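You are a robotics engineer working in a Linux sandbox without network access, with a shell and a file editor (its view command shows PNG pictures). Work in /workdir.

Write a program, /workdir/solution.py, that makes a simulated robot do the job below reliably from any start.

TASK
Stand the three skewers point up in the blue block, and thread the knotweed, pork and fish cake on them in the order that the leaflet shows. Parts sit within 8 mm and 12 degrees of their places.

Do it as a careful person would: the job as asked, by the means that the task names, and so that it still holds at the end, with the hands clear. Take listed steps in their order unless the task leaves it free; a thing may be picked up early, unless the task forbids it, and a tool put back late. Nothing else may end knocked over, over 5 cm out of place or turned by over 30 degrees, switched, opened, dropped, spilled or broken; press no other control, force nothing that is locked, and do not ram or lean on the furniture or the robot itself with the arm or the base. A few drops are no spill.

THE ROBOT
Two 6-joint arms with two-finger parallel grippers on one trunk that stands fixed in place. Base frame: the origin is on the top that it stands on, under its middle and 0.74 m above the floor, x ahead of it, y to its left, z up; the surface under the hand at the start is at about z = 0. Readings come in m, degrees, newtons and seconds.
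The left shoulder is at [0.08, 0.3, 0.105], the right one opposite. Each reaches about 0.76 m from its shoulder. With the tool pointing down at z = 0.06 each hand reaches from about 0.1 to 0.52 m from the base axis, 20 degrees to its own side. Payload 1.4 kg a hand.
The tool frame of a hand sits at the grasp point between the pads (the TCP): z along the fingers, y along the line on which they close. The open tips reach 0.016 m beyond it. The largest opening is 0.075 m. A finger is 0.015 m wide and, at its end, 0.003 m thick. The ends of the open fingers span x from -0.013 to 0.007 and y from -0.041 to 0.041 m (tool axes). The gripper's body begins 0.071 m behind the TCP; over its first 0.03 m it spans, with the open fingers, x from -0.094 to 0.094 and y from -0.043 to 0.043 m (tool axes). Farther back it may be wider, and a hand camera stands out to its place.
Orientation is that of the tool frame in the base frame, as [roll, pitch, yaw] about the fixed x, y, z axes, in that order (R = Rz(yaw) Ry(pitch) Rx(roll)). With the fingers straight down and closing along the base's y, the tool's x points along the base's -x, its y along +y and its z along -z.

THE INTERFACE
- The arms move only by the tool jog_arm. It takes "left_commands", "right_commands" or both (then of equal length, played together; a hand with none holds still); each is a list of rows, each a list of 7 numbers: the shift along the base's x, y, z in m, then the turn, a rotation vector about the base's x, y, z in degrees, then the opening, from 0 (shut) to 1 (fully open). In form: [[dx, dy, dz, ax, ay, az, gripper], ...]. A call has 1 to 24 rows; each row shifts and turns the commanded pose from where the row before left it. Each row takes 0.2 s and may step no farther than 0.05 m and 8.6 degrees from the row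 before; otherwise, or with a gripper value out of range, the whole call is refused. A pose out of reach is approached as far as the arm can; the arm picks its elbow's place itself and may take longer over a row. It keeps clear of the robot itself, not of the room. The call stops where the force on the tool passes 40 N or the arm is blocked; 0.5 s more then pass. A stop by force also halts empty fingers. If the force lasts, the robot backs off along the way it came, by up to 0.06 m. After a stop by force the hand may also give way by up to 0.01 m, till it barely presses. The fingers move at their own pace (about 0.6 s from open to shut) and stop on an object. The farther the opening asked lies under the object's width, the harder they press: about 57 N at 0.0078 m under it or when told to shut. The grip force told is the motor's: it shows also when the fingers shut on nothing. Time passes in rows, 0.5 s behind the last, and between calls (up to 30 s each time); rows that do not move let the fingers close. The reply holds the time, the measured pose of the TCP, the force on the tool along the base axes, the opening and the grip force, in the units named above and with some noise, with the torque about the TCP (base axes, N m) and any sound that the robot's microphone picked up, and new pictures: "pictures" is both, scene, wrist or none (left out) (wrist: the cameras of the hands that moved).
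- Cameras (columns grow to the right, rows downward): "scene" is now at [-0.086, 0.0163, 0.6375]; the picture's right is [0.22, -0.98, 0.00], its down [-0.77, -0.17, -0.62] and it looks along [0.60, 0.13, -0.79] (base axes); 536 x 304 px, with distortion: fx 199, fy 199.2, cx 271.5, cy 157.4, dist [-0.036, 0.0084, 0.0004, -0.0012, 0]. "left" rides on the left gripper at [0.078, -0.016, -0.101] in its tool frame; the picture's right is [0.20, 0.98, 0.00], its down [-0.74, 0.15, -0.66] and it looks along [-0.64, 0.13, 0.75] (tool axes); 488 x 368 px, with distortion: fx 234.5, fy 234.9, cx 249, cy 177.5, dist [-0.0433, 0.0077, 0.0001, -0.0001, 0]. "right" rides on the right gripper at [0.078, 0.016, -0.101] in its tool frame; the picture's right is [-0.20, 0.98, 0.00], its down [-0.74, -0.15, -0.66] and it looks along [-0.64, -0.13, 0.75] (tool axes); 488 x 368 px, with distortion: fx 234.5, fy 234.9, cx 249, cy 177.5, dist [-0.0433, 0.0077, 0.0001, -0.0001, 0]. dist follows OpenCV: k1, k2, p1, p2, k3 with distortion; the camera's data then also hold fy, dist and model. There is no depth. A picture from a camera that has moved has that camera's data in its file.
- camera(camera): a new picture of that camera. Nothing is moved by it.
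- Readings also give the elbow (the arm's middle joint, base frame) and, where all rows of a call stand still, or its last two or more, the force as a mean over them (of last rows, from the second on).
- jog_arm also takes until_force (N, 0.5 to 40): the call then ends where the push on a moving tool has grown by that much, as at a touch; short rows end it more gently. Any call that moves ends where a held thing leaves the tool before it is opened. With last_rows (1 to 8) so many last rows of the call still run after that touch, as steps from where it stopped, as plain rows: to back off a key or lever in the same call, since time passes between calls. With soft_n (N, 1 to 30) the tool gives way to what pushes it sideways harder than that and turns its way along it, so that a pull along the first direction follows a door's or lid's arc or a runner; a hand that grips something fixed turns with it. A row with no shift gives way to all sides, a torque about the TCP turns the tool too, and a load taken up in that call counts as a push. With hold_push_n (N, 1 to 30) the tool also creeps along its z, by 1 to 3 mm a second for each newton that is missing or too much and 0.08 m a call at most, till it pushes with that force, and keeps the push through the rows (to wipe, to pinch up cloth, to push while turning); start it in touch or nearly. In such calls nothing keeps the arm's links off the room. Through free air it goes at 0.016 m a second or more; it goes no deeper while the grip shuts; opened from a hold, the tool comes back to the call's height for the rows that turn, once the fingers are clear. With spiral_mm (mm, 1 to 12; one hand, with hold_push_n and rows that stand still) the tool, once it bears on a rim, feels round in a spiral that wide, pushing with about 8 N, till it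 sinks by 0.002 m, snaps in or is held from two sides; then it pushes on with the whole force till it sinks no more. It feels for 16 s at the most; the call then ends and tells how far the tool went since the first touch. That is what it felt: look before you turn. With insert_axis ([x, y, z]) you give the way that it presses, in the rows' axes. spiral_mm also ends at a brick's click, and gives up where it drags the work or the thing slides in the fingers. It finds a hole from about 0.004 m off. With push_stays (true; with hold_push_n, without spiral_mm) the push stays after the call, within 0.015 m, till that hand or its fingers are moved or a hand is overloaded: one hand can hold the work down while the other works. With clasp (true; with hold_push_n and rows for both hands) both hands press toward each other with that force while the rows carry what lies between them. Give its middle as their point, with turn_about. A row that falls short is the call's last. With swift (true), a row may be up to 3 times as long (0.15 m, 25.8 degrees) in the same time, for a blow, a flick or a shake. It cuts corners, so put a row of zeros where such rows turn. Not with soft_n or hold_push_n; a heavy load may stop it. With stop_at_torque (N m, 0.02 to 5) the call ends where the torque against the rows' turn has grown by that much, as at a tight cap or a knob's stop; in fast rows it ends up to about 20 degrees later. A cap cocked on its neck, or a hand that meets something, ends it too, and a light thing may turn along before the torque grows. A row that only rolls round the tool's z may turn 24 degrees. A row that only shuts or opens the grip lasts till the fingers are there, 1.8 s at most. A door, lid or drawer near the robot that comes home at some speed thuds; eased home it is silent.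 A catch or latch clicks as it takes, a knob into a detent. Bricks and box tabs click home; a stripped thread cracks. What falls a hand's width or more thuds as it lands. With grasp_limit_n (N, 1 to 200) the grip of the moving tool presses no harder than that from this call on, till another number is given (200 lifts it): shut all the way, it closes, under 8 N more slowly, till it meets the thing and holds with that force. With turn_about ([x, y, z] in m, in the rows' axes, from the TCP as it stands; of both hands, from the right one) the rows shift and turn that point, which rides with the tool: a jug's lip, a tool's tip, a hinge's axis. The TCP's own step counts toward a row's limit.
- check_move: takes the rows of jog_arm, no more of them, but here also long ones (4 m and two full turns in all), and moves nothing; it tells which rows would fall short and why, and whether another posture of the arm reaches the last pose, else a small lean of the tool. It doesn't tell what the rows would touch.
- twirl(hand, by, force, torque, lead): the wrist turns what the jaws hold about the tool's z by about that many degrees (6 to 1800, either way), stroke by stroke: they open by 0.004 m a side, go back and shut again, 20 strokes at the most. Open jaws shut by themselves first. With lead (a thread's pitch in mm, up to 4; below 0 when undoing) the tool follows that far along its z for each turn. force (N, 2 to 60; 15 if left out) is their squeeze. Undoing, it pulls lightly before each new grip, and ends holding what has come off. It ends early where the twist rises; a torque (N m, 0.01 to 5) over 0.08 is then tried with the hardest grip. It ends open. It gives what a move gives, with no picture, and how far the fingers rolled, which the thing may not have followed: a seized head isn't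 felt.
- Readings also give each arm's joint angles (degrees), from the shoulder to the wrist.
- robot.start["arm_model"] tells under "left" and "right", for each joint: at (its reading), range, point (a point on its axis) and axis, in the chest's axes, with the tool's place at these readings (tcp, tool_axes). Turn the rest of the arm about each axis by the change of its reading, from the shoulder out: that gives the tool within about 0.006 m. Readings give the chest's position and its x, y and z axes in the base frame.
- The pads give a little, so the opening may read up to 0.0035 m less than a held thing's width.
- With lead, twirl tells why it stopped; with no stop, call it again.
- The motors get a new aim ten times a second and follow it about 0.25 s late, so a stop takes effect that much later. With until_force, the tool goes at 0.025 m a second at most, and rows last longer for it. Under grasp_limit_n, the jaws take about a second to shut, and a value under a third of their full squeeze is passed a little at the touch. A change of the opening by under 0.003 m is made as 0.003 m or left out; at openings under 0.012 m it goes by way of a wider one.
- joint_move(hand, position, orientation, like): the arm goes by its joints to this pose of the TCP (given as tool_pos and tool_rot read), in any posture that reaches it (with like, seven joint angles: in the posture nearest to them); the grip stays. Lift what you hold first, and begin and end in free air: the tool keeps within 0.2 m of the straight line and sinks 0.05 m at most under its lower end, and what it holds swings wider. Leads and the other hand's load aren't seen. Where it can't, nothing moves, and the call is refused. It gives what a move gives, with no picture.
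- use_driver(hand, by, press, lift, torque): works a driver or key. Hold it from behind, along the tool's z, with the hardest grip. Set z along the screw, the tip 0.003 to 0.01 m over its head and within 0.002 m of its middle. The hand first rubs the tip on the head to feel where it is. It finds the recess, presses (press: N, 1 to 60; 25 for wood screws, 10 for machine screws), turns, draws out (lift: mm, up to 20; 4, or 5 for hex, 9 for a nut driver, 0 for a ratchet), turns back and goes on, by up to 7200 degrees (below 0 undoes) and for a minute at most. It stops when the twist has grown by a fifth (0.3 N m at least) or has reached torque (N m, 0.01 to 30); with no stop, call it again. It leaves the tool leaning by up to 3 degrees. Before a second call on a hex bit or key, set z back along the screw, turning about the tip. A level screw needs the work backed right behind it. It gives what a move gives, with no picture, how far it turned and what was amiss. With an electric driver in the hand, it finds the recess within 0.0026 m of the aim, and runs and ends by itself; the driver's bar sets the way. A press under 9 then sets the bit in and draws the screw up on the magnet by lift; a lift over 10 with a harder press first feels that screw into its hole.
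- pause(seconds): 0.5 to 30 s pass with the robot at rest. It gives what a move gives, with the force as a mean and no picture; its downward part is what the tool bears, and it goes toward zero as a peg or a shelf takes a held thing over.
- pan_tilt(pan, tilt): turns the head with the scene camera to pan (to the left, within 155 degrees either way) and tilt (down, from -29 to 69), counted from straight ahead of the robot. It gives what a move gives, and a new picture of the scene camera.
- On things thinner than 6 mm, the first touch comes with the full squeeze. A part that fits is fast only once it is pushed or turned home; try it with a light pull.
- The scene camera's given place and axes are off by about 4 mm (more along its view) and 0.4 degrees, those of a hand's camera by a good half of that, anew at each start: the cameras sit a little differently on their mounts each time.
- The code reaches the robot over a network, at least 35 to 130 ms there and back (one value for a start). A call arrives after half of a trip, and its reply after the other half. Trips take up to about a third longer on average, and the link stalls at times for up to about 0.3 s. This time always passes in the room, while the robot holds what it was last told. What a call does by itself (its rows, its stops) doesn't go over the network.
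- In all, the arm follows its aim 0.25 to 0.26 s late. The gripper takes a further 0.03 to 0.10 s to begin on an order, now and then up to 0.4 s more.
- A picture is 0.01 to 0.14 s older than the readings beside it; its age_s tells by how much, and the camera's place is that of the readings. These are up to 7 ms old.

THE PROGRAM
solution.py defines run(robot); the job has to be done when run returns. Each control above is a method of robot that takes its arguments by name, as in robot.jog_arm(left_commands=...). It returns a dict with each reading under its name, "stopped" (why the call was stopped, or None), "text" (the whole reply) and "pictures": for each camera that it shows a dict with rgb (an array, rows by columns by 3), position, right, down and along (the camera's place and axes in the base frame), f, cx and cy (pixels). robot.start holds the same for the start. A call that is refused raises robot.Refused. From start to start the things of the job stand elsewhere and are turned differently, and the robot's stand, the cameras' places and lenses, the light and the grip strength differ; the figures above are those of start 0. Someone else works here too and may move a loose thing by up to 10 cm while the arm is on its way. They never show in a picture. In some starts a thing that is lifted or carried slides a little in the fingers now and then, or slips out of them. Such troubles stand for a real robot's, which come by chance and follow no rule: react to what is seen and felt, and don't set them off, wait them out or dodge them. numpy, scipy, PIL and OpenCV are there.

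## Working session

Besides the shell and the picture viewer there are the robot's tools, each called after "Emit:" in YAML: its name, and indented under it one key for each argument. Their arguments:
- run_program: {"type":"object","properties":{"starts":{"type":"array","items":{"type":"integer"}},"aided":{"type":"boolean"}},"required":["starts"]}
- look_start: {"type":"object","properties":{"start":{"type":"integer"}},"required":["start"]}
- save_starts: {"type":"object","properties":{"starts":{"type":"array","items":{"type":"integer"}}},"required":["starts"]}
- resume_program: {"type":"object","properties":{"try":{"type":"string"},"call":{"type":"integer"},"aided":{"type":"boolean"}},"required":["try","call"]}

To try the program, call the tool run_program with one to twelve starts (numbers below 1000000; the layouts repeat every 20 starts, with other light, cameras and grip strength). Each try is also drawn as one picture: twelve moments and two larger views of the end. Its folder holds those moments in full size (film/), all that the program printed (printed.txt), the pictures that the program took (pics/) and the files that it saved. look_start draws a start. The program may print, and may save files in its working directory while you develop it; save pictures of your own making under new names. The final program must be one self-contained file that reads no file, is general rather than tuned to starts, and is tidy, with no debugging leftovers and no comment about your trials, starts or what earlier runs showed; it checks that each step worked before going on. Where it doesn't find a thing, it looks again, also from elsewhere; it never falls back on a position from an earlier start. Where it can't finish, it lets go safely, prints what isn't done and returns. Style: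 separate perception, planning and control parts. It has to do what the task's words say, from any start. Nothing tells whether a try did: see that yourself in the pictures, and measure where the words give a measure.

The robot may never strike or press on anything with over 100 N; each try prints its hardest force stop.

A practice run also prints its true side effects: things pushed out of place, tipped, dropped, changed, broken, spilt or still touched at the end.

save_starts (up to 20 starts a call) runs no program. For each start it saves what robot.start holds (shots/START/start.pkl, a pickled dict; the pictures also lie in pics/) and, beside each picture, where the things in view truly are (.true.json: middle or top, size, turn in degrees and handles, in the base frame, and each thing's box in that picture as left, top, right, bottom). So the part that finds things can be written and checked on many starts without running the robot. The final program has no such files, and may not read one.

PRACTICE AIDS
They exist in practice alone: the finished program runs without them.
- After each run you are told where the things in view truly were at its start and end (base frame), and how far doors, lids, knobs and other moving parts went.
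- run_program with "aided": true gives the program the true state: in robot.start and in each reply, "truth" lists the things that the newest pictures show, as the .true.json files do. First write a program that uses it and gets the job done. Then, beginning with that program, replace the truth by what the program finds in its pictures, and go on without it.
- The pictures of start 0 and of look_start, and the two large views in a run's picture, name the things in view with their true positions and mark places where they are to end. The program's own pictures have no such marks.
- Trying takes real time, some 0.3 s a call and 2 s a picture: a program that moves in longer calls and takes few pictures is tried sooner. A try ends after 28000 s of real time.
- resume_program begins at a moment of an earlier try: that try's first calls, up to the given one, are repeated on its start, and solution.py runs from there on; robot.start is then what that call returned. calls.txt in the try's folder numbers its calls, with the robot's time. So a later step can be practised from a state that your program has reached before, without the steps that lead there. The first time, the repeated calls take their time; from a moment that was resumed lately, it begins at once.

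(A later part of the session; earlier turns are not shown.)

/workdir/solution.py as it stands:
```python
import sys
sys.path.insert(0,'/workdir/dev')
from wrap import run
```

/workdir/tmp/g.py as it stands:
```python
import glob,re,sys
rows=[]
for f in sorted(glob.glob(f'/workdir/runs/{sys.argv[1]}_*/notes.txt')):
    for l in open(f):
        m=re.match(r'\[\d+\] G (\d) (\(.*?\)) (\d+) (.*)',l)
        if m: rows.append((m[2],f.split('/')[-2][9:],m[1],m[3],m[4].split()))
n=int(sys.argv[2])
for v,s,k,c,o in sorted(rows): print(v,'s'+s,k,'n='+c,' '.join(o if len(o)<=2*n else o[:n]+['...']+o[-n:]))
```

```bash
cd /workdir; python3 tmp/g.py 031 9 | grep '^(P)' | cut -c1-900; grep -o "side effects: [^;]*\(; ks[^;]*\)*" -r runs/031_*/printed.txt | head; sed -n 22,40p dev/x12.py
```

```text
(P) s12 0 n=4 26.0/0.0,25.2/1.4>25.2/0.9 26.2/0.0,25.4/1.3>25.4/1.5 26.2/0.0,25.2/0.1,24.4/0.2,23.3/0.3NONE 26.2/0.1,25.2/0.0,24.4/0.1,23.3/0.1NONE
(P) s14 0 n=5 26.2/1.5>26.2/0.7 26.2/0.3,25.4/1.2>25.4/1.2 25.4/0.0,25.4/0.1,24.8/1.0>25.0/2.4 26.0/0.0,25.0/0.0,23.9/0.0,23.9/0.1NONE 26.0/0.1,25.0/0.1,23.9/0.1,23.9/0.1NONE
(P) s15 1 n=2 26.4/0.4,25.6/0.0,24.6/0.1,23.6/0.1NONE 25.6/0.0,25.6/0.0,24.6/0.0,23.6/0.0NONE
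(P) s16 0 n=2 25.5/0.1,25.5/0.1,24.6/0.0,23.5/0.1NONE 25.5/0.1,25.5/0.1,24.6/0.3,23.5/0.1NONE
(P) s18 1 n=35 26.2/0.8>26.2/0.0LOST 24.0/2.2>26.9/0.0LOST 26.2/0.8>25.9/0.0LOST 25.9/0.0,25.0/0.4,24.3/1.0>25.0/3.5 25.9/0.0,25.3/1.5>25.3/1.6 26.2/0.7>25.9/0.0LOST 26.2/0.9>26.2/1.0 26.2/0.1,25.3/0.3,24.3/0.1,23.7/1.1!>24.0/3.1 25.9/0.0,25.0/0.2,24.3/1.7>24.6/3.3 ... 25.9/0.0,25.0/0.1,24.3/1.9!>24.6/3.5 25.6/0.0,25.0/0.8>25.0/1.2 25.9/0.1,25.0/0.7>25.0/0.1LOST 25.9/0.1,25.0/0.1,24.3/1.7!>24.6/3.4 25.9/0.1,25.0/1.7>25.0/0.5LOST 25.9/0.7>25.9/0.9 26.2/0.5,25.0/0.1,25.0/0.0,21.8/1.8>24.6/0.0LOST 25.6/0.0,24.6/0.0,24.6/0.1,23.7/0.4NONE 25.9/0.1,25.0/0.2,25.0/0.0,23.7/0.1NONE
(P) s25 0 n=34 26.0/1.6>26.0/0.2 26.0/0.1,25.4/1.4>25.2/1.4 26.2/0.1,25.2/0.2,24.8/1.6>24.8/2.3 26.0/0.6!>26.0/1.7 26.0/0.5,25.4/1.6>25.4/1.0 26.5/0.1,25.4/0.1,24.8/2.0>25.0/3.1 25.8/0.0,25.2/1.3>25.0/0.6LOST 25.8/0.1,25.0/0.8>25.0/0.6 26.0/1.5>26.0/1.4 ... 26.2/0.1,25.4/1.5>25.4/2.2 26.5/0.0,25.4/0.0,24.4/0.1,23.5/1.5>23.5/0.4 25.6/0.0,25.6/0.0,24.6/0.0,23.5/0.0NONE 25.6/0.1,25.6/0.2,24.6/0.0,23.7/1.2>23.7/1.0 25.8/0.0,24.8/0.1,24.8/0.1,23.7/0.0NONE 25.8/0.0,24.8/0.1,24.8/0.0,23.9/1.1>23.9/1.1 25.8/0.1,25.0/0.0,25.0/0.0,23.9/0.8>24.1/1.2 26.0/0.1,25.2/0.0,24.1/0.0,24.1/0.1NONE 26.0/0.0,25.2/0.1,24.1/0.0,24.1/0.2NONE
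(P) s3 0 n=36 25.8/0.0,25.2/0.8>25.2/1.4 26.2/0.1,25.2/0.6>25.2/0.0LOST 26.2/0.0,25.2/0.1,24.5/1.6>24.8/2.3 25.8/1.1>25.8/1.3 26.2/0.9>26.2/1.3 26.2/1.2>26.2/0.4 26.2/0.0,25.2/0.3,24.8/1.8>24.5/1.6 25.8/0.6>25.8/0.9 25.8/0.9>25.8/1.0 ... 25.8/0.0,25.2/1.5>25.2/1.4 26.2/0.2,25.5/0.8>25.2/0.1LOST 26.2/0.4,25.5/0.1,24.5/0.0,23.5/0.0NONE 26.5/0.0,25.5/0.1,24.5/0.0,23.8/1.2>23.8/0.9 25.8/0.1,25.8/0.1,24.8/0.0,23.8/0.2NONE 25.8/0.0,24.8/0.7>24.8/0.5 25.8/0.2,24.8/0.7>24.8/0.1LOST 25.8/0.1,24.8/0.0,24.8/0.1,24.8/0.0NONE 25.8/0.2,24.8/0.0,24.8/0.1,23.8/0.1NONE
(P) s47 1 n=2 25.8/0.1,24.8/0.1,24.8/0.0,23.9/0.0NONE 25.9/0.0,25.0/0.1,23.9/0.1,23.9/0.1NONE
(P) s9 1 n=9 26.2/0.7>26.2/0.5 26.4/0.5,24.7/0.0,24.7/0.0,23.8/0.1NONE 25.6/0.1,24.7/0.1,24.7/0.1,23.9/1.1>23.9/1.1 25.8/0.1,24.9/0.1,24.1/1.3>24.1/1.3 26.0/0.0,25.1/0.1,24.1/0.5,23.4/1.1>23.4/0.9 26.4/0.1,25.5/0.1,24.5/1.0>24.5/0.9 26.4/0.0,25.5/0.1,24.5/0.1,23.8/1.7>23.8/1.2 25.8/0.1,24.9/0.1,24.9/0.1,23.8/0.0NONE 25.8/0.1,24.9/0.1,24.9/0.0,23.8/0.4NONE
    f=lambda:'>%.1f/%.1f'%(hand.opening*1000,hand.read('grasp_force'))
    for k,ring in enumerate(sorted(world.loose('pork'),key=lambda r:-r.local[1,3])):
        v=VARIANTS[(index+2*k+(k>1))%len(VARIANTS)];out=[];zero=0
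        try:
            poses=dict(ring_grasps(ring.local))[30];g=ring_gaps(world,hand,ring,poses,.039)
            best=np.argsort(-(np.minimum(g,.006)-strain(hand,poses)))[0]
            pick=Pick(0,hand,ring,inverse(ring.local)@poses[best],.039,RING_LIFT);pl=ring.local
            world.note_rings(self.approach(pick));goal=shifted(poses[best],(ring.local-pl)[:3,3])
            hand.slide(shifted(goal,.03*UP));hand.slide(goal,.008);hand.settle(goal,PAD,.001,2)
            goal0=goal;c=ring.local[:3,3]
            for cyc in range(36):
                goal=on_table(c[0],c[1],rnd.uniform(-15,15)*DEG)@on_table(-c[0],-c[1],0)@goal0@frame(origin=[0,rnd.uniform(-.0012,.0012),0])
                hand.slide(goal,.008)
                r=go(v[1],6 if v[0]<9 else 2,grasp_limit_n=v[0])
                if v[2]: r+='|'+go(hand.opening*1000-.2,1,grasp_limit_n=200)
                hand.slide(shifted(goal,.03*UP),.007);r+=f()
                low=hand.read('grasp_force')<.35
                if low or cyc%12==0:
                    t=truth(hand.pose[:3,3]);z=t['centre'][2]*1000 if t else -1;r+='(z%.0f)'%z
```

```bash
cd /workdir; ls; ls dev dev/src; wc -l dev/src/*; cat dev/build.py; grep -n "PORK_\|THREE_STEPS\|SNUG_PORK" dev/src/*
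```

```text
dev
pics
runs
shots
solution.py
start0
tmp
dev:
__pycache__
a1.py
a2.py
boxfit.py
build.py
cam.py
cases.py
dry.py
ed.py
feas.py
feas2.py
full.py
fv.py
grip3.py
grips.py
inno.py
ins.py
jumps.py
kin.py
load.py
mont.py
mv.py
pack.py
pork.py
pork2.py
pp.py
pv.py
replay.py
sol.py
src
t_col.py
t_held.py
t_leaf.py
t_rings.py
t_rings2.py
t_scene.py
t_survey.py
t_twist.py
t_twist2.py
t_twist3.py
t_twist4.py
tr.py
twist_data.py
v1.py
v2.py
v3.py
wrap.py
x1.py
x10.py
x11.py
x12.py
x13.py
x14.py
x15.py
x16.py
x17.py
x18.py
x2.py
x3.py
x4.py
x5.py
x6.py
x7.py
x8.py
x9.py
xbase.py

dev/src:
00_head.py
05_body.py
10_vision.py
20_world.py
30_plan.py
40_hand.py
50_job.py
   281 dev/src/00_head.py
    46 dev/src/05_body.py
   652 dev/src/10_vision.py
   317 dev/src/20_world.py
   536 dev/src/30_plan.py
   160 dev/src/40_hand.py
   501 dev/src/50_job.py
  2493 total
import glob,sys
s='\n\n'.join(open(f).read().rstrip('\n')+'\n' for f in sorted(glob.glob('/workdir/dev/src/*.py')))
open('/workdir/dev/sol.py','w').write(s)
if len(sys.argv)>1: open('/workdir/solution.py','w').write(s)
dev/src/40_hand.py:11:PORK_OPENINGS = (0.0341,) * 5 + (0.0336, 0.0336, 0.033, 0.032, 0.031)
dev/src/40_hand.py:12:THREE_STEPS, SNUG_PORK, PORK_GRIP = 0.0086, 0.0248, (0.6, 2.6)
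dev/src/40_hand.py:145:        for attempt, opening in enumerate(PORK_OPENINGS):
dev/src/40_hand.py:147:            self.set_jaws(opening - THREE_STEPS, GRIP_FORCES[kind], 1)
dev/src/40_hand.py:148:            snug = self.opening < SNUG_PORK or attempt > 3
dev/src/40_hand.py:149:            if snug and PORK_GRIP[0] < self.read("grasp_force") < PORK_GRIP[1]:
```

```bash
cd /workdir; cat dev/src/00_head* dev/src/40_hand*
```

```text
"""Stand three skewers in the blue block and thread the food on them as the leaflet shows.

The file has four parts: the arms' geometry, perception, planning and control. Lengths are
in metres, angles in radians unless a name says otherwise, and poses are 4 x 4 matrices in
the base frame. A twist is a turn about a pose's own origin followed by a shift, base axes.
"""
import contextlib
import functools
import heapq
import itertools
from dataclasses import dataclass, field

import cv2
import numpy as np
from scipy.spatial.transform import Rotation

SIDES = ("left", "right")
OUTWARD = {"left": 1.0, "right": -1.0}
UP = np.array([0.0, 0.0, 1.0])
DEG = np.pi / 180

# The things of the job
BOX_SIZE = {"block": (0.2, 0.072, 0.04), "holder": (0.16, 0.05, 0.026)}
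SLOT_PITCH = {"block": 0.062, "holder": 0.05}
SLOT_FLOOR = {"block": 0.009, "holder": 0.006}
SKEWER_LENGTH, SKEWER_RADIUS = 0.15, 0.002
PADDLE = (0.01, 0.004, 0.028)
RING_SIZE = {"knotweed": (0.009, 0.024), "pork": (0.0135, 0.022), "fish cake": (0.0115, 0.022)}
HOLE_RADIUS = 0.0042
TRAY_SIZE = (0.2, 0.17, 0.018)
FLOOR = 0.001

# The leaflet, from the middle of its foot: three blue drawings, and the finished stacks
CARD_SIZE, CARD_LEAN = (0.42, 0.31), 30 * DEG
DRAWN_BLOCK = np.array([(0, 0), (0.081, -0.011), (0.091, -0.001), (0.091, 0.015), (0.011, 0.026),
                        (0, 0.016)])
BLUE_PATCHES = (DRAWN_BLOCK + (-0.1975, 0.189), DRAWN_BLOCK + (0.0045, 0.049),
                np.array([(0.105, 0.0535), (0.197, 0.0535), (0.197, 0.0865), (0.105, 0.0865)]))
DRAWN_STACKS = np.array([(0.0248, 0.0696, 0), (0.05, 0.0666, 0), (0.0748, 0.0634, 0)])
DRAWN_RING_STEP = np.array([0, 0.0097, 0])
DRAWN_HUES = {"knotweed": 39, "pork": -32, "fish cake": 12}
SKEWERS, LAYERS = 3, 4

# The hand, in tool axes: rows of (z, x of the far edge, thickness) outline a finger
FULL_OPENING = 0.075
FINGER = np.array([(0.016, -0.007, 0.003), (0.0, -0.022, 0.006), (-0.02, -0.04, 0.012),
                   (-0.038, -0.06, 0.019), (-0.05, -0.095, 0.024), (-0.075, -0.095, 0.025)])
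FINGER_FRONT = 0.006
PAD = np.array([-0.003, 0, 0.008])


class Setback(Exception):
    """A step did not work out."""


# =========================================================================================
# Geometry
# =========================================================================================

def unit(v):
    v = np.asarray(v, float)
    return v / np.maximum(np.linalg.norm(v, axis=-1, keepdims=True), 1e-12)


def length(v):
    return np.linalg.norm(v, axis=-1)


def ramp(x, low, high):
    return np.clip((x - low) / (high - low), 0, 1)


def wrap(angle, period=2 * np.pi):
    return (angle + period / 2) % period - period / 2


def turn(vector):
    """Rotation matrices of rotation vectors."""
    vector = np.asarray(vector, float)
    return Rotation.from_rotvec(vector.reshape(-1, 3)).as_matrix().reshape(*vector.shape, 3)


def frame(rotation=np.eye(3), origin=(0, 0, 0)):
    rotation, origin = np.asarray(rotation, float), np.asarray(origin, float)
    pose = np.zeros(np.broadcast_shapes(rotation.shape[:-2], origin.shape[:-1]) + (4, 4))
    pose[..., :3, :3], pose[..., :3, 3], pose[..., 3, 3] = rotation, origin, 1
    return pose


def inverse(pose):
    back = np.swapaxes(pose[..., :3, :3], -1, -2)
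    return frame(back, -(back @ pose[..., :3, 3:])[..., 0])


def apply(pose, points):
    """Points (n, 3) or one point, carried by one pose or by many."""
    points = np.asarray(points, float)
    if points.ndim == 1:
        return pose[..., :3, :3] @ points + pose[..., :3, 3]
    return points @ np.swapaxes(pose[..., :3, :3], -1, -2) + pose[..., None, :3, 3]


def nudged(pose, twist):
    twist = np.asarray(twist, float)
    return frame(turn(twist[..., :3]) @ pose[..., :3, :3], pose[..., :3, 3] + twist[..., 3:])


def shifted(pose, shift):
    return frame(pose[..., :3, :3], pose[..., :3, 3] + shift)


def twist_between(start, end):
    spin = Rotation.from_matrix(end[:3, :3] @ start[:3, :3].T).as_rotvec()
    return np.r_[spin, end[:3, 3] - start[:3, 3]]


def twists_along(poses):
    return np.array([twist_between(a, b) for a, b in zip(poses, poses[1:])])


def straight(start, end, step=0.005):
    """Poses along the straight way between two poses, with both ends."""
    twist = twist_between(start, end)
    count = int(max(length(twist[3:]), 0.15 * length(twist[:3])) / step) + 2
    return nudged(start, np.linspace(0, 1, count)[:, None] * twist)


def on_table(x, y, yaw):
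    return frame(turn(np.multiply.outer(yaw, UP)), np.stack(np.broadcast_arrays(x, y, 0.0), -1))


def place_of(pose):
    """The x, y and yaw of a pose on the table."""
    return np.r_[pose[:2, 3], heading(pose[:3, 0])]


def heading(vector):
    return np.arctan2(vector[..., 1], vector[..., 0])


def along(axis, origin):
    """A pose whose z is the given axis."""
    z = unit(axis)
    x = unit(np.cross(np.eye(3)[np.argmin(np.abs(z))], z))
    return frame(np.c_[x, np.cross(z, x), z], origin)


def tool_pose(origin, azimuth, tilt, roll=0.0):
    """Fingers tilted from straight down toward an azimuth, the camera under them."""
    return frame(turn(np.multiply.outer(azimuth, UP)) @ turn(np.multiply.outer(tilt, [0, -1, 0]))
                 @ np.diag([-1.0, 1, -1]) @ turn(np.multiply.outer(roll, UP)), origin)


def grid(*axes):
    """All combinations of the values, as one flat array for each axis."""
    return [a.ravel() for a in np.meshgrid(*axes, indexing="ij")]


class Chain:
    """The nominal kinematics of one arm, for one posture or many at a time."""

    JOINTS = [0, 1, 3, 4, 5, 6]
    MASSES = np.array([1.4, 1.0, 0.45, 0.4, 0.7])

    def __init__(self, model, chest):
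        self.limits = np.radians(model["range"])[self.JOINTS]
        self.zero = np.radians(model["at"])[self.JOINTS]
        self.points = np.array(model["point"])[self.JOINTS] + chest
        self.axes = unit(np.array(model["axis"])[self.JOINTS])
        rotation = Rotation.from_matrix(np.transpose(model["tool_axes"])).as_matrix()
        self.tool = frame(rotation, np.add(model["tcp"], chest))
        square = np.r_[self.zero[:4], np.pi / 2, self.zero[5]]
        self.tool, self.points, self.axes = self.forward(square)
        self.zero = square
        reach = (self.points[4] - self.points[5]) @ self.axes[5]
        self.wrist = self.points[5] + reach * self.axes[5]

    def forward(self, q):
        """The tool's pose, and a point on each joint's axis with that axis."""
        turns = turn((np.asarray(q) - self.zero)[..., None] * self.axes)
        link, points, axes = frame(origin=np.zeros(turns.shape[:-3] + (3,))), [], []
        for i, (point, axis) in enumerate(zip(self.points, self.axes)):
            points.append(apply(link, point))
            axes.append(link[..., :3, :3] @ axis)
            link = link @ frame(turns[..., i, :, :], point - turns[..., i, :, :] @ point)
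        return link @ self.tool, np.stack(points, -2), np.stack(axes, -2)

    def backward(self, pose):
        """The elbow-up joint angles for a pose; NaN where it is out of reach."""
        motion = pose @ inverse(self.tool)
        wrist = apply(motion, self.wrist) - self.points[0]
        swing = wrap(heading(wrist) - heading(self.wrist - self.points[0]))
        back = turn(np.multiply.outer(-swing, UP))
        pitch_axis, yaw_axis = self.axes[1], self.axes[4]
        basis = np.c_[pitch_axis, yaw_axis, np.cross(pitch_axis, yaw_axis)]
        m = basis.T @ back @ motion[..., :3, :3] @ basis
        pitch = np.arctan2(-m[..., 1, 2], m[..., 2, 2])
        yaw = np.arcsin(np.clip(m[..., 0, 2], -1, 1))
        roll = np.arctan2(-m[..., 0, 1], m[..., 0, 0]) * np.sign(basis[:, 2] @ self.axes[5])

        def planar(v):
            return v @ np.cross(pitch_axis, UP) - 1j * (v @ UP)

        upper, fore = planar(np.diff(self.points[1:4], axis=0))
        goal = (planar((back @ wrist[..., None])[..., 0] + self.points[0] - self.points[1])
                - planar(self.wrist - self.points[3]) * np.exp(1j * pitch))
        cosine = (abs(goal) ** 2 - abs(upper) ** 2 - abs(fore) ** 2) / (2 * abs(upper * fore))
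        bend = np.arccos(np.clip(cosine, -1, 1)) - np.angle(fore / upper)
        lift = np.angle(goal / (upper + fore * np.exp(1j * bend)))
        q = self.zero + np.stack([swing * self.axes[0, 2], lift, bend,
                                  wrap(pitch - lift - bend), yaw, roll], -1)
        usable = (abs(cosine) < 0.98) & (length(wrist[..., :2]) > 0.07)
        return np.where(usable[..., None], q, np.nan)

    def weight_torques(self, q):
        tool, points, axes = self.forward(q)
        centres = np.stack([points[..., 1:3, :].mean(-2), points[..., 2:4, :].mean(-2),
                            points[..., 3, :], points[..., 4, :],
                            apply(tool, [-0.044, 0, -0.09])], -2)
        borne = self.MASSES * (np.arange(1, 6) >= np.arange(6)[:, None])
        moments = borne @ centres - borne.sum(1)[:, None] * points
        return (axes * np.cross(moments, -9.81 * UP)).sum(-1)


class ArmModel:
    """Where an arm truly is for given readings.

    The errors are those of the base's pose, of each joint's zero, of its sag under the
    arm's weight and of its play, and that of the camera's mount.
    """

    BASE, ZERO, SAG, PLAY, MOUNT = (slice(6 * i, 6 * i + 6) for i in range(5))
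    USUAL = np.r_[np.zeros(12), np.radians([0, 0.04, 0.04, 0.5, 1.2, 0]),
                  np.radians([-0.09, 0, 0, 0, 0, 0]), np.zeros(6)]
    SPREAD = np.r_[np.radians([1, 1, 0.3]), [0.015] * 3, np.radians([1, 1.2, 1.5, 3, 2, 2]),
                   np.radians([0.001, 0.05, 0.07, 0.4, 1.2, 0.01]),
                   np.radians([0.04, 0.02, 0.02, 0.02, 0.03, 0.05]),
                   np.radians([0.25] * 3), [0.002] * 3]

    def __init__(self, chain):
        self.chain = chain
        self.errors = self.USUAL.copy()

    def base(self):
        foot = frame(origin=self.chain.points[0])
        return nudged(foot, self.errors[self.BASE]) @ inverse(foot)

    def bend(self, q, play):
        e = self.errors
        return e[self.ZERO] + e[self.SAG] * self.chain.weight_torques(q) + e[self.PLAY] * play

    def forward(self, q, play=0.0):
        """The true pose of the tool, and true points and directions of the joints' axes."""
        tool, points, axes = self.chain.forward(q + self.bend(q, play))
        base = self.base()
        return base @ tool, apply(base, points), axes @ base[:3, :3].T

    def backward(self, pose, play=0.0):
        """The joint readings at which the tool truly is at a pose."""
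        q = self.chain.backward(inverse(self.base()) @ pose)
        return q - self.bend(np.nan_to_num(q - self.errors[self.ZERO]), play)

    def room(self, q):
        """How far a posture is from the nearest joint limit."""
        low, high = self.chain.limits.T
        return np.nan_to_num(np.minimum(q - low, high - q).min(-1), nan=-np.pi)

    def lens(self, given):
        """The camera's true pose in the tool frame."""
        return nudged(given, self.errors[self.MOUNT])

    def camera(self, q, play, given):
        """The camera's true pose, and the twist that each error gives it."""
        tool, points, axes = self.forward(q, play)
        pose = tool @ self.lens(given)
        eye = pose[:3, 3]
        joints = np.r_[axes.T, np.cross(axes, eye - points).T]
        base = np.eye(6)
        base[3:, :3] = np.cross(np.eye(3), eye - points[0]).T
        return pose, np.hstack([base, joints, joints * self.chain.weight_torques(q),
                                joints * play, np.kron(np.eye(2), tool[:3, :3])])
# =========================================================================================
# Control
# =========================================================================================

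FULL_FORCE = 200
GRIP_FORCES = {"skewer": FULL_FORCE, "knotweed": 7, "fish cake": 4, "pork": 1}
LEAST_GRIP = 0.3

# Under a force limit the jaws close in steps of 3 mm, and a step may overrun the limit. On the
# soft pork they make three steps, from such an opening that the last ends just under its width.
PORK_OPENINGS = (0.0341,) * 5 + (0.0336, 0.0336, 0.033, 0.032, 0.031)
THREE_STEPS, SNUG_PORK, PORK_GRIP = 0.0086, 0.0248, (0.6, 2.6)

# From this depth on, a skewer that is let go drops home by itself
CAUGHT = 0.006


class Link:
    """The robot's calls, and the latest of each reading."""

    def __init__(self, robot):
        self.robot, self.readings = robot, dict(robot.start)

    def call(self, name, **arguments):
        try:
            reply = getattr(self.robot, name)(**arguments)
        except self.robot.Refused as refusal:
            raise Setback(f"the robot refused a call: {refusal}") from refusal
        self.readings.update(reply)
        return reply


class Hand:
    """Moves one arm. Poses given to it are true ones, as far as its model knows them."""

    def __init__(self, link, side):
        self.link, self.side = link, side
        chain = Chain(link.readings["arm_model"][side], link.readings["chest position"])
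        self.model = ArmModel(chain)
        self.sight = Picture(side, link.readings["pictures"][side])
        self.sight.hide_behind(carried(self.reading, hand_spheres(side, FULL_OPENING)))
        self.lens = inverse(self.reading) @ self.sight.given
        self.jaws, self.play, self.resting = FULL_OPENING, np.zeros(6), False
        self.margin, self.shunned = WIDE_MARGIN, []

    def read(self, name):
        return self.link.readings[f"{self.side}_{name}"]

    @property
    def reading(self):
        rotation = Rotation.from_euler("xyz", self.read("tool_rot"), degrees=True)
        return frame(rotation.as_matrix(), self.read("tool_pos"))

    @property
    def q(self):
        """The joint angles, from the tool's pose where that agrees: it is read more finely."""
        coarse = np.radians(self.read("joint angles"))[Chain.JOINTS]
        fine = self.model.chain.backward(self.reading)
        return fine if abs(fine - coarse).max() < 3 * DEG else coarse

    @property
    def pose(self):
        return self.model.forward(self.q, self.play)[0]

    @property
    def opening(self):
        return self.read("opening")

    def send(self, twists, passed=(), **options):
        """Plays rows of twists; gives why the arm stopped early, or None."""
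        start, stopped, short = self.q, None, False
        rows = [[*map(float, twist[3:]), *map(float, np.degrees(twist[:3])),
                 float(np.clip(self.jaws / FULL_OPENING, 0, 1))] for twist in twists]
        while rows and not stopped and not short:
            reply = self.link.call("jog_arm", **{f"{self.side}_commands": rows[:24]}, **options)
            stopped, short, rows = reply["stopped"], "out of reach" in reply["text"], rows[24:]
        end = self.q
        self.play = np.clip(self.play + (end - start) / (0.1 * DEG), -1, 1)
        for posture in passed:
            self.play = np.where(abs(end - posture) > 0.6 * DEG, np.sign(end - posture), self.play)
        return stopped

    def paced(self, postures, pace):
        """The way on through postures in steps of about pace metres, easing off toward the end."""
        postures = np.vstack([self.q, postures])
        dense = np.vstack([np.linspace(a, b, int(abs(b - a).max() / (2 * DEG)) + 2)
                           for a, b in zip(postures, postures[1:])])
        twists = twists_along(self.model.chain.forward(dense)[0])
        sizes = np.maximum(length(twists[:, 3:]), 0.22 * length(twists[:, :3]))
        effort = np.r_[0, np.cumsum(sizes)]
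        steps = np.r_[np.ones(int(effort[-1] / pace)), 0.7, 0.3]
        marks = np.r_[0, np.cumsum(steps)] / steps.sum() * effort[-1]
        return np.stack([np.interp(marks, effort, angles) for angles in dense.T], -1)

    def follow(self, postures, pace, **options):
        """Moves on through postures. A light grip may stop that although the load is there."""
        self.resting = False
        for _ in range(6):
            passed = self.paced(postures, pace)
            twists = twists_along(self.model.chain.forward(passed)[0])
            stopped = self.send(twists, passed, **options)
            if not (stopped and "left the tool" in stopped and self.presses(LEAST_GRIP)):
                break
            postures = passed[1 + span(passed[:-1], self.q).argmin():]
        return stopped

    def slide(self, goal, pace=0.01, **options):
        """Moves straight to a pose; gives why the arm stopped early, or None."""
        postures = self.model.backward(straight(self.pose, goal, 0.01)[1:], self.play)
        if not np.isfinite(postures).all():
            raise Setback("a pose is out of the arm's reach")
        return self.follow(postures, pace, **options)

    def settle(self, goal, point=(0, 0, 0), within=0.0007, tries=4):
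        """Corrects the arm until a point, in tool axes, is where the goal pose has it."""
        for _ in range(tries):
            if length(apply(goal, point) - apply(self.pose, point)) < within:
                break
            self.slide(goal)

    @contextlib.contextmanager
    def returning_to(self, pose):
        """However the work in a tight place ends, the hand goes straight back out of it."""
        try:
            yield
        finally:
            self.slide(pose, 0.007)
            self.settle(pose, within=0.005, tries=2)

    def set_jaws(self, opening, force=FULL_FORCE, rows=2):
        self.jaws = opening
        self.send(np.zeros((rows, 6)), grasp_limit_n=force)

    def presses(self, least):
        """Whether the jaws press with some force; a low reading is taken again."""
        for _ in range(2):
            if self.read("grasp_force") <= least:
                self.link.call("pause", seconds=0.5)
        return self.read("grasp_force") > least

    def grip(self, kind):
        if kind != "pork":
            self.set_jaws(0, GRIP_FORCES[kind])
            return
        for attempt, opening in enumerate(PORK_OPENINGS):
            self.set_jaws(opening)
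            self.set_jaws(opening - THREE_STEPS, GRIP_FORCES[kind], 1)
            snug = self.opening < SNUG_PORK or attempt > 3
            if snug and PORK_GRIP[0] < self.read("grasp_force") < PORK_GRIP[1]:
                return

    def has_hold(self, kind):
        if kind == "skewer":
            return 0.001 < self.opening < 2 * SKEWER_RADIUS + 0.003
        width = 2 * RING_SIZE[kind][0]
        return width / 2 < self.opening < width + 0.002 and self.presses(LEAST_GRIP)

    def feel_for_hole(self):
        self.send(np.zeros((4, 6)), hold_push_n=4, spiral_mm=3, insert_axis=[0, 0, -1])
```

```bash
cd /workdir; python3 dev/build.py x; wc -l solution.py; awk 'length>100' solution.py | wc -l; grep -n "print(\|open(\|imwrite\|pickle\|truth\|import " solution.py; python3 -m pyflakes solution.py 2>&1 | head; cat dev/src/50_job.py
```

```text
2503 solution.py
0
7:import contextlib
8:import functools
9:import heapq
10:import itertools
11:from dataclasses import dataclass, field
13:import cv2
14:import numpy as np
15:from scipy.spatial.transform import Rotation
390:    def blue_print(self):
2459:                print(f"Setback: {setback}.")
2492:        print(f"Not done: {len(world.free_slots('block'))} skewers are not in the block;",
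2500:        print("Done.")
2502:        print(f"Giving up: {setback}.")
python3.13: No module named pyflakes
class Job:
    """The steps of the job. Each checks its result and raises Setback if that is wrong."""

    ATTEMPTS = 8

    def __init__(self, robot):
        self.link = Link(robot)
        self.hands = {side: Hand(self.link, side) for side in SIDES}
        self.world = World(self.hands)
        self.scene, self.trays_checked, self.lost_at = None, False, np.zeros(3)

    # Travelling

    def travel(self, hand, pose):
        """Takes an arm to a pose by a free route, and checks that it has got there."""
        goal = hand.model.backward(pose)
        try:
            for _ in range(2):
                route = transit_space(self.world, hand).route(hand.q, goal, hand.margin)
                stopped = hand.follow(route, 0.025)
                if stopped:
                    raise Setback(f"the {hand.side} arm has stopped: {stopped}")
                if span(hand.q, goal) < 0.015:
                    return
            raise Setback(f"the {hand.side} arm does not get to its goal")
        except Setback:
            hand.shunned.append(np.nan_to_num(goal))
            raise

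    def take_post(self, hand, plan, *arguments):
        """Travels to the pose that a plan gives, and plans anew if the arm cannot get there."""
        for _ in range(2):
            with contextlib.suppress(Setback):
                return self.travel(hand, plan(self.world, hand, *arguments))
            self.check_grip(hand)
        return self.travel(hand, plan(self.world, hand, *arguments))

    def rest(self, *hands):
        for hand in sorted(hands, key=lambda hand: -hand.pose[2, 3]):
            if not hand.resting:
                self.take_post(hand, plan_rest)
                hand.resting = True

    def advance(self, hand, poses):
        """Travels to the first of some poses, with the other arm clear of all of them."""
        other = self.world.other(hand)
        if is_in_the_way(other, hand, poses):
            self.rest(other)
        self.travel(hand, poses[0])

    # Looking

    def shoot(self, hand):
        reply = self.link.call("camera", camera=hand.side)
        return self.world.picture(hand.side, reply["pictures"][hand.side])

    def look(self, hand, touching=False):
        """A picture that has been taken into the survey. An arm that touches is bent by that."""
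        picture = self.shoot(hand)
        picture.jitter = JITTER * (8 if touching else 1)
        astray = self.world.track(picture)
        self.world.survey.settle()
        if astray:
            raise Setback(f"the {astray[0]} is not where it was")
        return picture

    def aim(self, hand, plan, *arguments):
        """Takes an empty hand's camera to a viewpoint, the fingers wide out of its sight."""
        if hand.jaws < FULL_OPENING:
            hand.set_jaws(FULL_OPENING)
        self.take_post(hand, plan, *arguments)

    def view(self, points, distance, direction, earlier=(), side=None):
        """A picture of some points, from another place than the earlier ones."""
        eye = points.mean(0) - distance * unit(direction)
        hand = self.hands[side or ("left" if eye[1] > 0 else "right")]
        self.rest(self.world.other(hand))
        self.aim(hand, plan_view, points, distance, direction, [picture.eye for picture in earlier])
        return self.look(hand)

    def view_from_both_sides(self, points, across):
        """Two pictures that look down at a slant, with and against a level direction."""
        first = self.view(points, 0.24, across - 0.7 * UP)
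        return [first, self.view(points, 0.24, -across - 0.7 * UP, [first])]

    def sweep(self):
        """Pictures of the whole table, twice over, beginning where a thing was last lost."""
        spots = np.stack(grid([0.15, 0.33], np.linspace(-0.5, 0.5, 7), [0]), -1)
        spots = spots[np.argsort(length(spots - self.lost_at))]
        for direction, spot in itertools.product(((0.25, 0, -1), (-0.3, 0.5, -1)), spots):
            with contextlib.suppress(Setback):
                yield self.view(spot + disc(0.09), 0.27, direction)

    # Taking stock

    def overview(self):
        """Finds the large things with the head's camera; tells whether a box had moved."""
        world = self.world
        for pan, tilt in ((0, 55), (20, 50), (-20, 60)):
            reply = self.link.call("pan_tilt", pan=pan, tilt=tilt)
            self.scene = world.picture("scene", reply["pictures"]["scene"])
            with contextlib.suppress(Setback):
                world.find_card(self.scene)
                moved = [world.find_box(self.scene, kind) for kind in BOXES]
                world.track(self.scene)
                return any(moved)
        raise Setback("the leaflet, the block and the holder are not all in sight")

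    def calibrate(self, hand, count):
        """Looks at block and holder from postures that differ much, to learn the arm's errors."""
        self.rest(self.world.other(hand))
        used, misfits = [], 0
        while len(used) < count:
            self.aim(hand, plan_novel_view, used)
            if self.world.track(self.shoot(hand)):
                hand.shunned.append(hand.q)
                misfits += 1
            else:
                used.append(hand.q)
            if misfits > 1:
                raise Setback("the block or the holder is not where it was")
            if len(used) > 1:
                hand.margin = MARGIN

    def read_order(self):
        world, pictures = self.world, []
        for side in SIDES[::-1] * 2:
            facing = -(world.card @ CARD_FACE)[:3, 2]
            pictures.append(self.view(drawn_rings(world.card), 0.25, facing, pictures, side))
            order = world.read_card(pictures[-1])
            if order:
                runs_left = world.carrier("block")[1, 0] > 0
                world.stacks = [Stack(wanted) for wanted in (order[::-1] if runs_left else order)]
                return
        raise Setback("the leaflet could not be read")

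    def scan_trays(self):
        """Finds the trays, and the rings in and around them."""
        world = self.world
        for kind in HEAP_KINDS:
            known = [place_of(world.trays[kind])] if kind in world.trays else []
            middle = world.trays[kind][:3, 3] if known else find_heap(self.scene, kind)
            pictures = []
            for shift in (0.02, -0.02):
                pictures.append(self.view(middle + disc(0.07) + (shift, 0, 0), 0.27, (0.25, 0, -1)))
                world.note_rings(pictures[-1])
                near = [ring.local[:3, 3] for ring in world.loose(*RING_SIZE)
                        if length(ring.local[:3, 3] - middle) < 0.13]
                middle = np.mean(near, 0) if len(near) > 2 else middle
            world.trays[kind] = find_tray(pictures, known + [(*middle[:2], np.pi / 2)])
        self.trays_checked = True

    def take_stock(self):
        """After a setback: draws the arms back and finds again what may have moved.

        The hands take a closer look unless the head sees everything where it was.
        """
        self.trays_checked = False
        for hand in self.hands.values():
            self.check_grip(hand)
        self.rest(*self.hands.values())
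        with contextlib.suppress(Setback):
            if not self.overview():
                return
        for hand in self.hands.values():
            if not self.world.held(hand):
                self.calibrate(hand, 1)

    # Taking and carrying

    def holding(self):
        return next((hand for hand in self.hands.values() if self.world.held(hand)), None)

    def strike_off(self, thing):
        """Takes a thing out of the books until it is seen again."""
        self.lost_at = self.world.pose(thing)[:3, 3]
        self.world.things.remove(thing)

    def check_grip(self, hand):
        thing = self.world.held(hand)
        if thing and not hand.has_hold(thing.kind):
            self.strike_off(thing)

    def insist_on_grip(self, hand):
        self.check_grip(hand)
        if not self.world.held(hand):
            raise Setback("the fingers have lost their load")

    def approach(self, pick):
        """Brings the open hand over a thing and looks at it."""
        goal = self.world.pose(pick.thing) @ pick.grasp
        pick.hand.set_jaws(pick.opening)
        self.advance(pick.hand, np.array([shifted(goal, UP * pick.lift), goal]))
        return self.look(pick.hand)

    @contextlib.contextmanager
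    def grasping(self, pick, goal):
        """Goes down and grips a thing; lifts it afterward."""
        hand, thing = pick.hand, pick.thing
        hand.settle(shifted(goal, UP * (pick.lift - 0.012)))
        with hand.returning_to(shifted(goal, UP * pick.lift)):
            hand.slide(goal, 0.008)
            hand.settle(goal, PAD, 0.001, 2)
            if length(apply(hand.pose, PAD) - apply(goal, PAD)) > 0.0045:
                raise Setback(f"the fingers do not get down to the {thing.kind}")
            hand.grip(thing.kind)
            if not hand.has_hold(thing.kind):
                hand.set_jaws(pick.opening)
                self.strike_off(thing)
                raise Setback(f"the fingers have missed the {thing.kind}")
            thing.seat = seated(thing.kind, inverse(hand.pose) @ self.world.pose(thing))
            thing.on, thing.local, thing.source = hand.side, thing.seat, hand.pose
            yield
        self.insist_on_grip(hand)

    def put_back(self, hand):
        """Sets a ring down in a tray, or a skewer where it was taken."""
        thing = self.world.held(hand)
        goal = thing.source if thing.kind == "skewer" else plan_set_down(self.world, hand)
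        above = shifted(goal, UP * RING_LIFT)
        self.advance(hand, np.array([above, goal]))
        hand.settle(shifted(goal, 0.015 * UP))
        with hand.returning_to(above):
            hand.slide(shifted(goal, 0.001 * UP), 0.005, until_force=8)
            hand.set_jaws(hand.opening + RING_RELEASE)
            self.strike_off(thing)

    def bring(self, hand, poses, points):
        """Carries a thing to the first of some poses, and posts the other hand to watch there."""
        self.advance(hand, poses)
        self.aim(self.world.other(hand), plan_watch, poses[1:], points)

    def look_at_work(self, hand, touching=False):
        """Sees with both cameras how a thing sits in the fingers; gives the pictures."""
        self.insist_on_grip(hand)
        thing = self.world.held(hand)
        pictures, seat = [self.look(hand, touching), self.look(self.world.other(hand))], thing.seat
        if self.world.note_held(pictures, hand) < POOR_MATCH:
            raise Setback(f"the {thing.kind} is not to be seen in the fingers")
        if length(twist_between(seat, thing.seat)[:3]) > 10 * DEG:
            raise Setback(f"the {thing.kind} has turned in the fingers")
        return pictures

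    # The skewers

    def find_skewer(self):
        """Looks for a missing skewer in the slots, and then all over the table."""
        world = self.world
        for box in filter(world.free_slots, BOXES):
            corners = np.stack(grid([-0.06, 0.06], [0], [0.04, 0.15]), -1)
            pose = world.carrier(box)
            pictures = self.view_from_both_sides(apply(pose, corners), pose[:3, 1])
            if any(world.note_planted(pictures, box, in_slot(box, slot)[0])
                   for slot in world.free_slots(box)):
                return
        for picture in self.sweep():
            skewer = world.lying_skewer(picture)
            if skewer:
                ends = apply(skewer.local, skewer.extent()[0])
                across = np.cross(skewer.local[:3, 2], UP)
                if world.note_lying([picture, *self.view_from_both_sides(ends, across)], skewer):
                    return
        raise Setback("a skewer is missing")

    def fetch_skewer(self):
        world = self.world
        pick = plan_skewer_pick(world)
        hand, skewer, picture = pick.hand, pick.thing, self.approach(pick)
        home = upright(skewer) if skewer.on == "holder" else None
        if home is not None and world.note_standing([picture], skewer) < GOOD_MATCH:
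            self.strike_off(skewer)
            raise Setback("a skewer is not where it was")
        with self.grasping(pick, world.pose(skewer) @ pick.grasp):
            if home is not None:
                self.draw_out(hand, home)
        return hand

    def draw_out(self, hand, home):
        """Rights a gripped skewer in its slot, and draws it out without the holder."""
        world, skewer = self.world, self.world.held(hand)
        righted = world.carrier("holder") @ home @ inverse(skewer.seat)
        hand.slide(shifted(righted, 0.003 * UP))
        before = world.holder_match(self.shoot(hand))
        hand.slide(shifted(righted, 0.026 * UP), 0.004)
        risen = world.holder_match(self.shoot(hand)) < 0.55 * before
        world.survey.loosen("holder", [0.002, 0.002, 1.5 * DEG])
        if risen:
            hand.slide(righted, 0.003)
            hand.set_jaws(SKEWER_OPENING)
            skewer.on, skewer.local = "holder", home
            raise Setback("the holder comes up with the skewer")

    def plant(self, hand, plan):
        """Stands the held skewer in a slot."""
        world, skewer = self.world, self.world.held(hand)
        full = BOX_SIZE[plan.box][2] - SLOT_FLOOR[plan.box]

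        def mouth():
            return shifted(world.carrier(plan.box) @ plan.local, UP * full)

        def tool_at(height, twist=0):
            return shifted(mouth(), UP * height) @ on_table(0, 0, twist) @ inverse(skewer.local)

        def foot():
            return apply(inverse(mouth()), world.pose(skewer)[:3, 3])

        def align(twist):
            world.note_twist(self.look_at_work(hand), skewer)
            for height in (0.008, 0.004, 0.004, 0.004, 0.004):
                hand.settle(tool_at(height, twist), skewer.local[:3, 3], 0.0004)
                self.look_at_work(hand)
                if length(foot()[:2]) < 0.0007 and foot()[2] < 0.006:
                    break

        def depth_reached():
            world.survey.loosen(plan.box, [0.0005, 0.0005, 0.3 * DEG])
            self.look_at_work(hand, touching=True)
            return -foot()[2]

        def sink():
            depth = -foot()[2]
            for stage in (0.008, 0.017, full + 0.001):
                if depth < stage - 0.003:
                    hand.slide(shifted(hand.pose, UP * (depth - stage)), 0.003)
                    depth = depth_reached()
                if depth < stage - 0.006:
                    break
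            if depth < CAUGHT and length(foot()[:2]) < 0.0018:
                hand.feel_for_hole()
                depth = depth_reached()
            return depth

        self.bring(hand, np.array([tool_at(height) for height in (0.025, 0.01, -full)]),
                   apply(mouth(), np.outer([0.002, 0.015, 0.03, 0.06], UP)))
        for twist in (0, 0, 4, -4, 7, -7):
            align(twist * DEG)
            with hand.returning_to(tool_at(0.012)):
                if sink() >= CAUGHT:
                    hand.set_jaws(SKEWER_OPENING)
                    self.strike_off(skewer)
                    break
        else:
            raise Setback("the skewer does not go into its slot")
        hand.slide(shifted(hand.pose, UP * (plan.local[2, 3] + OVER_POINT - hand.pose[2, 3])))
        pictures = [self.look(eye) for eye in self.hands.values()]
        if not world.note_planted(pictures, plan.box, plan.local):
            raise Setback("the skewer does not stand in its slot")

    def stand_skewer(self):
        world = self.world
        if world.lacks_skewer() and not self.holding():
            self.find_skewer()
        if world.free_slots("block"):
            hand = self.holding() or self.fetch_skewer()
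            plan = self.plan_or_put_back(hand, plan_planting, BOXES)
            self.plant(hand, plan)
            if plan.box != "block":
                raise Setback("the skewer needs another grip")

    def plan_or_put_back(self, hand, plan, *arguments):
        try:
            return plan(self.world, hand, *arguments)
        except Setback:
            self.put_back(hand)
            raise

    # The rings

    def find_ring(self, kind):
        """Makes sure that a loose ring of a kind is known, if need be by a search."""
        if not self.trays_checked:
            self.scan_trays()
        pictures = self.sweep()
        while not self.world.supply(kind):
            picture = next(pictures, None)
            if picture is None:
                raise Setback(f"a piece of {kind} is missing")
            self.world.note_rings(picture)

    def fetch_ring(self, stack, kind):
        world = self.world
        self.find_ring(kind)
        for _ in range(4):
            pick = plan_ring_pick(world, stack, kind)
            ring, planned = pick.thing, pick.thing.local
            world.note_rings(self.approach(pick))
            if ring not in world.loose(kind):
                break
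            goal = adjust_ring_pick(world, pick, planned)
            if goal is not None:
                with self.grasping(pick, goal):
                    return pick.hand
        raise Setback(f"the {kind} is not as it was")

    def holds_next_ring(self, stack):
        """Takes a close look whether a ring that was let go or lost is on its stack."""
        points = apply(self.world.pose(stack.skewer), disc(0.015) + UP * (stack.top() + 0.011))
        pictures = self.view_from_both_sides(points, self.world.carrier("block")[:3, 1])
        stack.unsure = False
        return self.world.note_threaded(pictures, stack, 0.4)

    def thread_ring(self, stack):
        world, kind = self.world, stack.wanted[len(stack.rings)]
        if stack.unsure and not self.holding() and self.holds_next_ring(stack):
            return
        hand = self.holding() or self.fetch_ring(stack, kind)
        ring, radius = world.held(hand), RING_SIZE[kind][0]
        way = self.plan_or_put_back(hand, plan_held_threading, stack)

        def tool_at(local, above=0.0):
            held = frame(ring.seat[:3, :3], ring.local[:3, 3])
            return shifted(world.pose(stack.skewer) @ local @ inverse(held), UP * above)

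        def middle():
            return apply(inverse(world.pose(stack.skewer)), world.pose(ring)[:3, 3])

        points = np.vstack([way.over[:3, 3] + disc(radius)[::2] - 0.008 * UP,
                            np.outer(SKEWER_LENGTH - np.array([0, 0.005, 0.015, 0.025]), UP)])
        stack.unsure = True
        self.bring(hand, np.array([tool_at(way.over, 0.012), tool_at(way.over), tool_at(way.down)]),
                   apply(world.pose(stack.skewer), points))
        hand.slide(tool_at(way.over))
        for allowed in (0.0013, 0.0013, 0.0015, 0.0018, 0.0022, 0.0025):
            if world.note_standing(self.look_at_work(hand), stack.skewer) < POOR_MATCH:
                raise Setback("the skewer is not to be seen")
            if length(middle()[:2]) < allowed:
                break
            hand.settle(tool_at(way.over), ring.local[:3, 3])
        else:
            raise Setback(f"the {kind} does not come to rest over the point")
        with hand.returning_to(tool_at(way.over, 0.012)):
            hand.slide(tool_at(way.down), 0.004)
            # A ring on the point is let go however it sits: drawn back, it could take the skewer
            with contextlib.suppress(Setback):
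                self.look_at_work(hand)
            if world.held(hand):
                if length(middle()[:2]) > 0.007 or middle()[2] > SKEWER_LENGTH - 0.005:
                    raise Setback(f"the {kind} has missed the point")
                self.strike_off(ring)
            hand.set_jaws(2 * radius + RING_RELEASE)
        pictures = [self.look(eye) for eye in self.hands.values()]
        if not world.note_threaded(pictures, stack, 0.4) and not self.holds_next_ring(stack):
            raise Setback(f"the {kind} is not on its stack")

    # The whole job

    def attempt(self, step, *arguments):
        """Tries a step until it works, each time with other postures than those that failed."""
        for hand in self.hands.values():
            hand.shunned.clear()
        for attempt in range(self.ATTEMPTS):
            try:
                if attempt:
                    self.take_stock()
                return step(*arguments)
            except Setback as setback:
                print(f"Setback: {setback}.")
                for hand in self.hands.values():
                    hand.shunned += [] if hand.resting else [hand.q]
        raise Setback("a step has failed too often")

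    def carry_out(self):
        world, hands = self.world, self.hands.values()
        self.overview()
        world.things = [Thing("skewer", "holder", in_slot("holder", i)[0]) for i in range(SKEWERS)]
        self.attempt(self.take_stock)
        for hand in hands:
            self.attempt(self.calibrate, hand, 6)
        self.attempt(self.read_order)
        self.attempt(self.scan_trays)
        while world.free_slots("block"):
            self.attempt(self.stand_skewer)
        for _, stack in itertools.product(range(LAYERS), world.stacks):
            self.attempt(self.thread_ring, stack)
        self.attempt(self.rest, *hands)

    def give_up(self):
        """Sets down what is held, draws back and tells what is left to do."""
        world, hand = self.world, self.holding()
        with contextlib.suppress(Setback):
            if hand and world.held(hand).kind == "skewer":
                self.plant(hand, plan_planting(world, hand, ["holder"]))
        with contextlib.suppress(Setback):
            if self.holding():
                self.put_back(hand)
        with contextlib.suppress(Setback):
            if world.things:
                self.rest(*self.hands.values())
        missing = [kind for stack in world.stacks for kind in stack.wanted[len(stack.rings):]]
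        print(f"Not done: {len(world.free_slots('block'))} skewers are not in the block;",
              "not threaded:", ", ".join(missing) if world.stacks else "all")


def run(robot):
    job = Job(robot)
    try:
        job.carry_out()
        print("Done.")
    except Setback as setback:
        print(f"Giving up: {setback}.")
        job.give_up()
```

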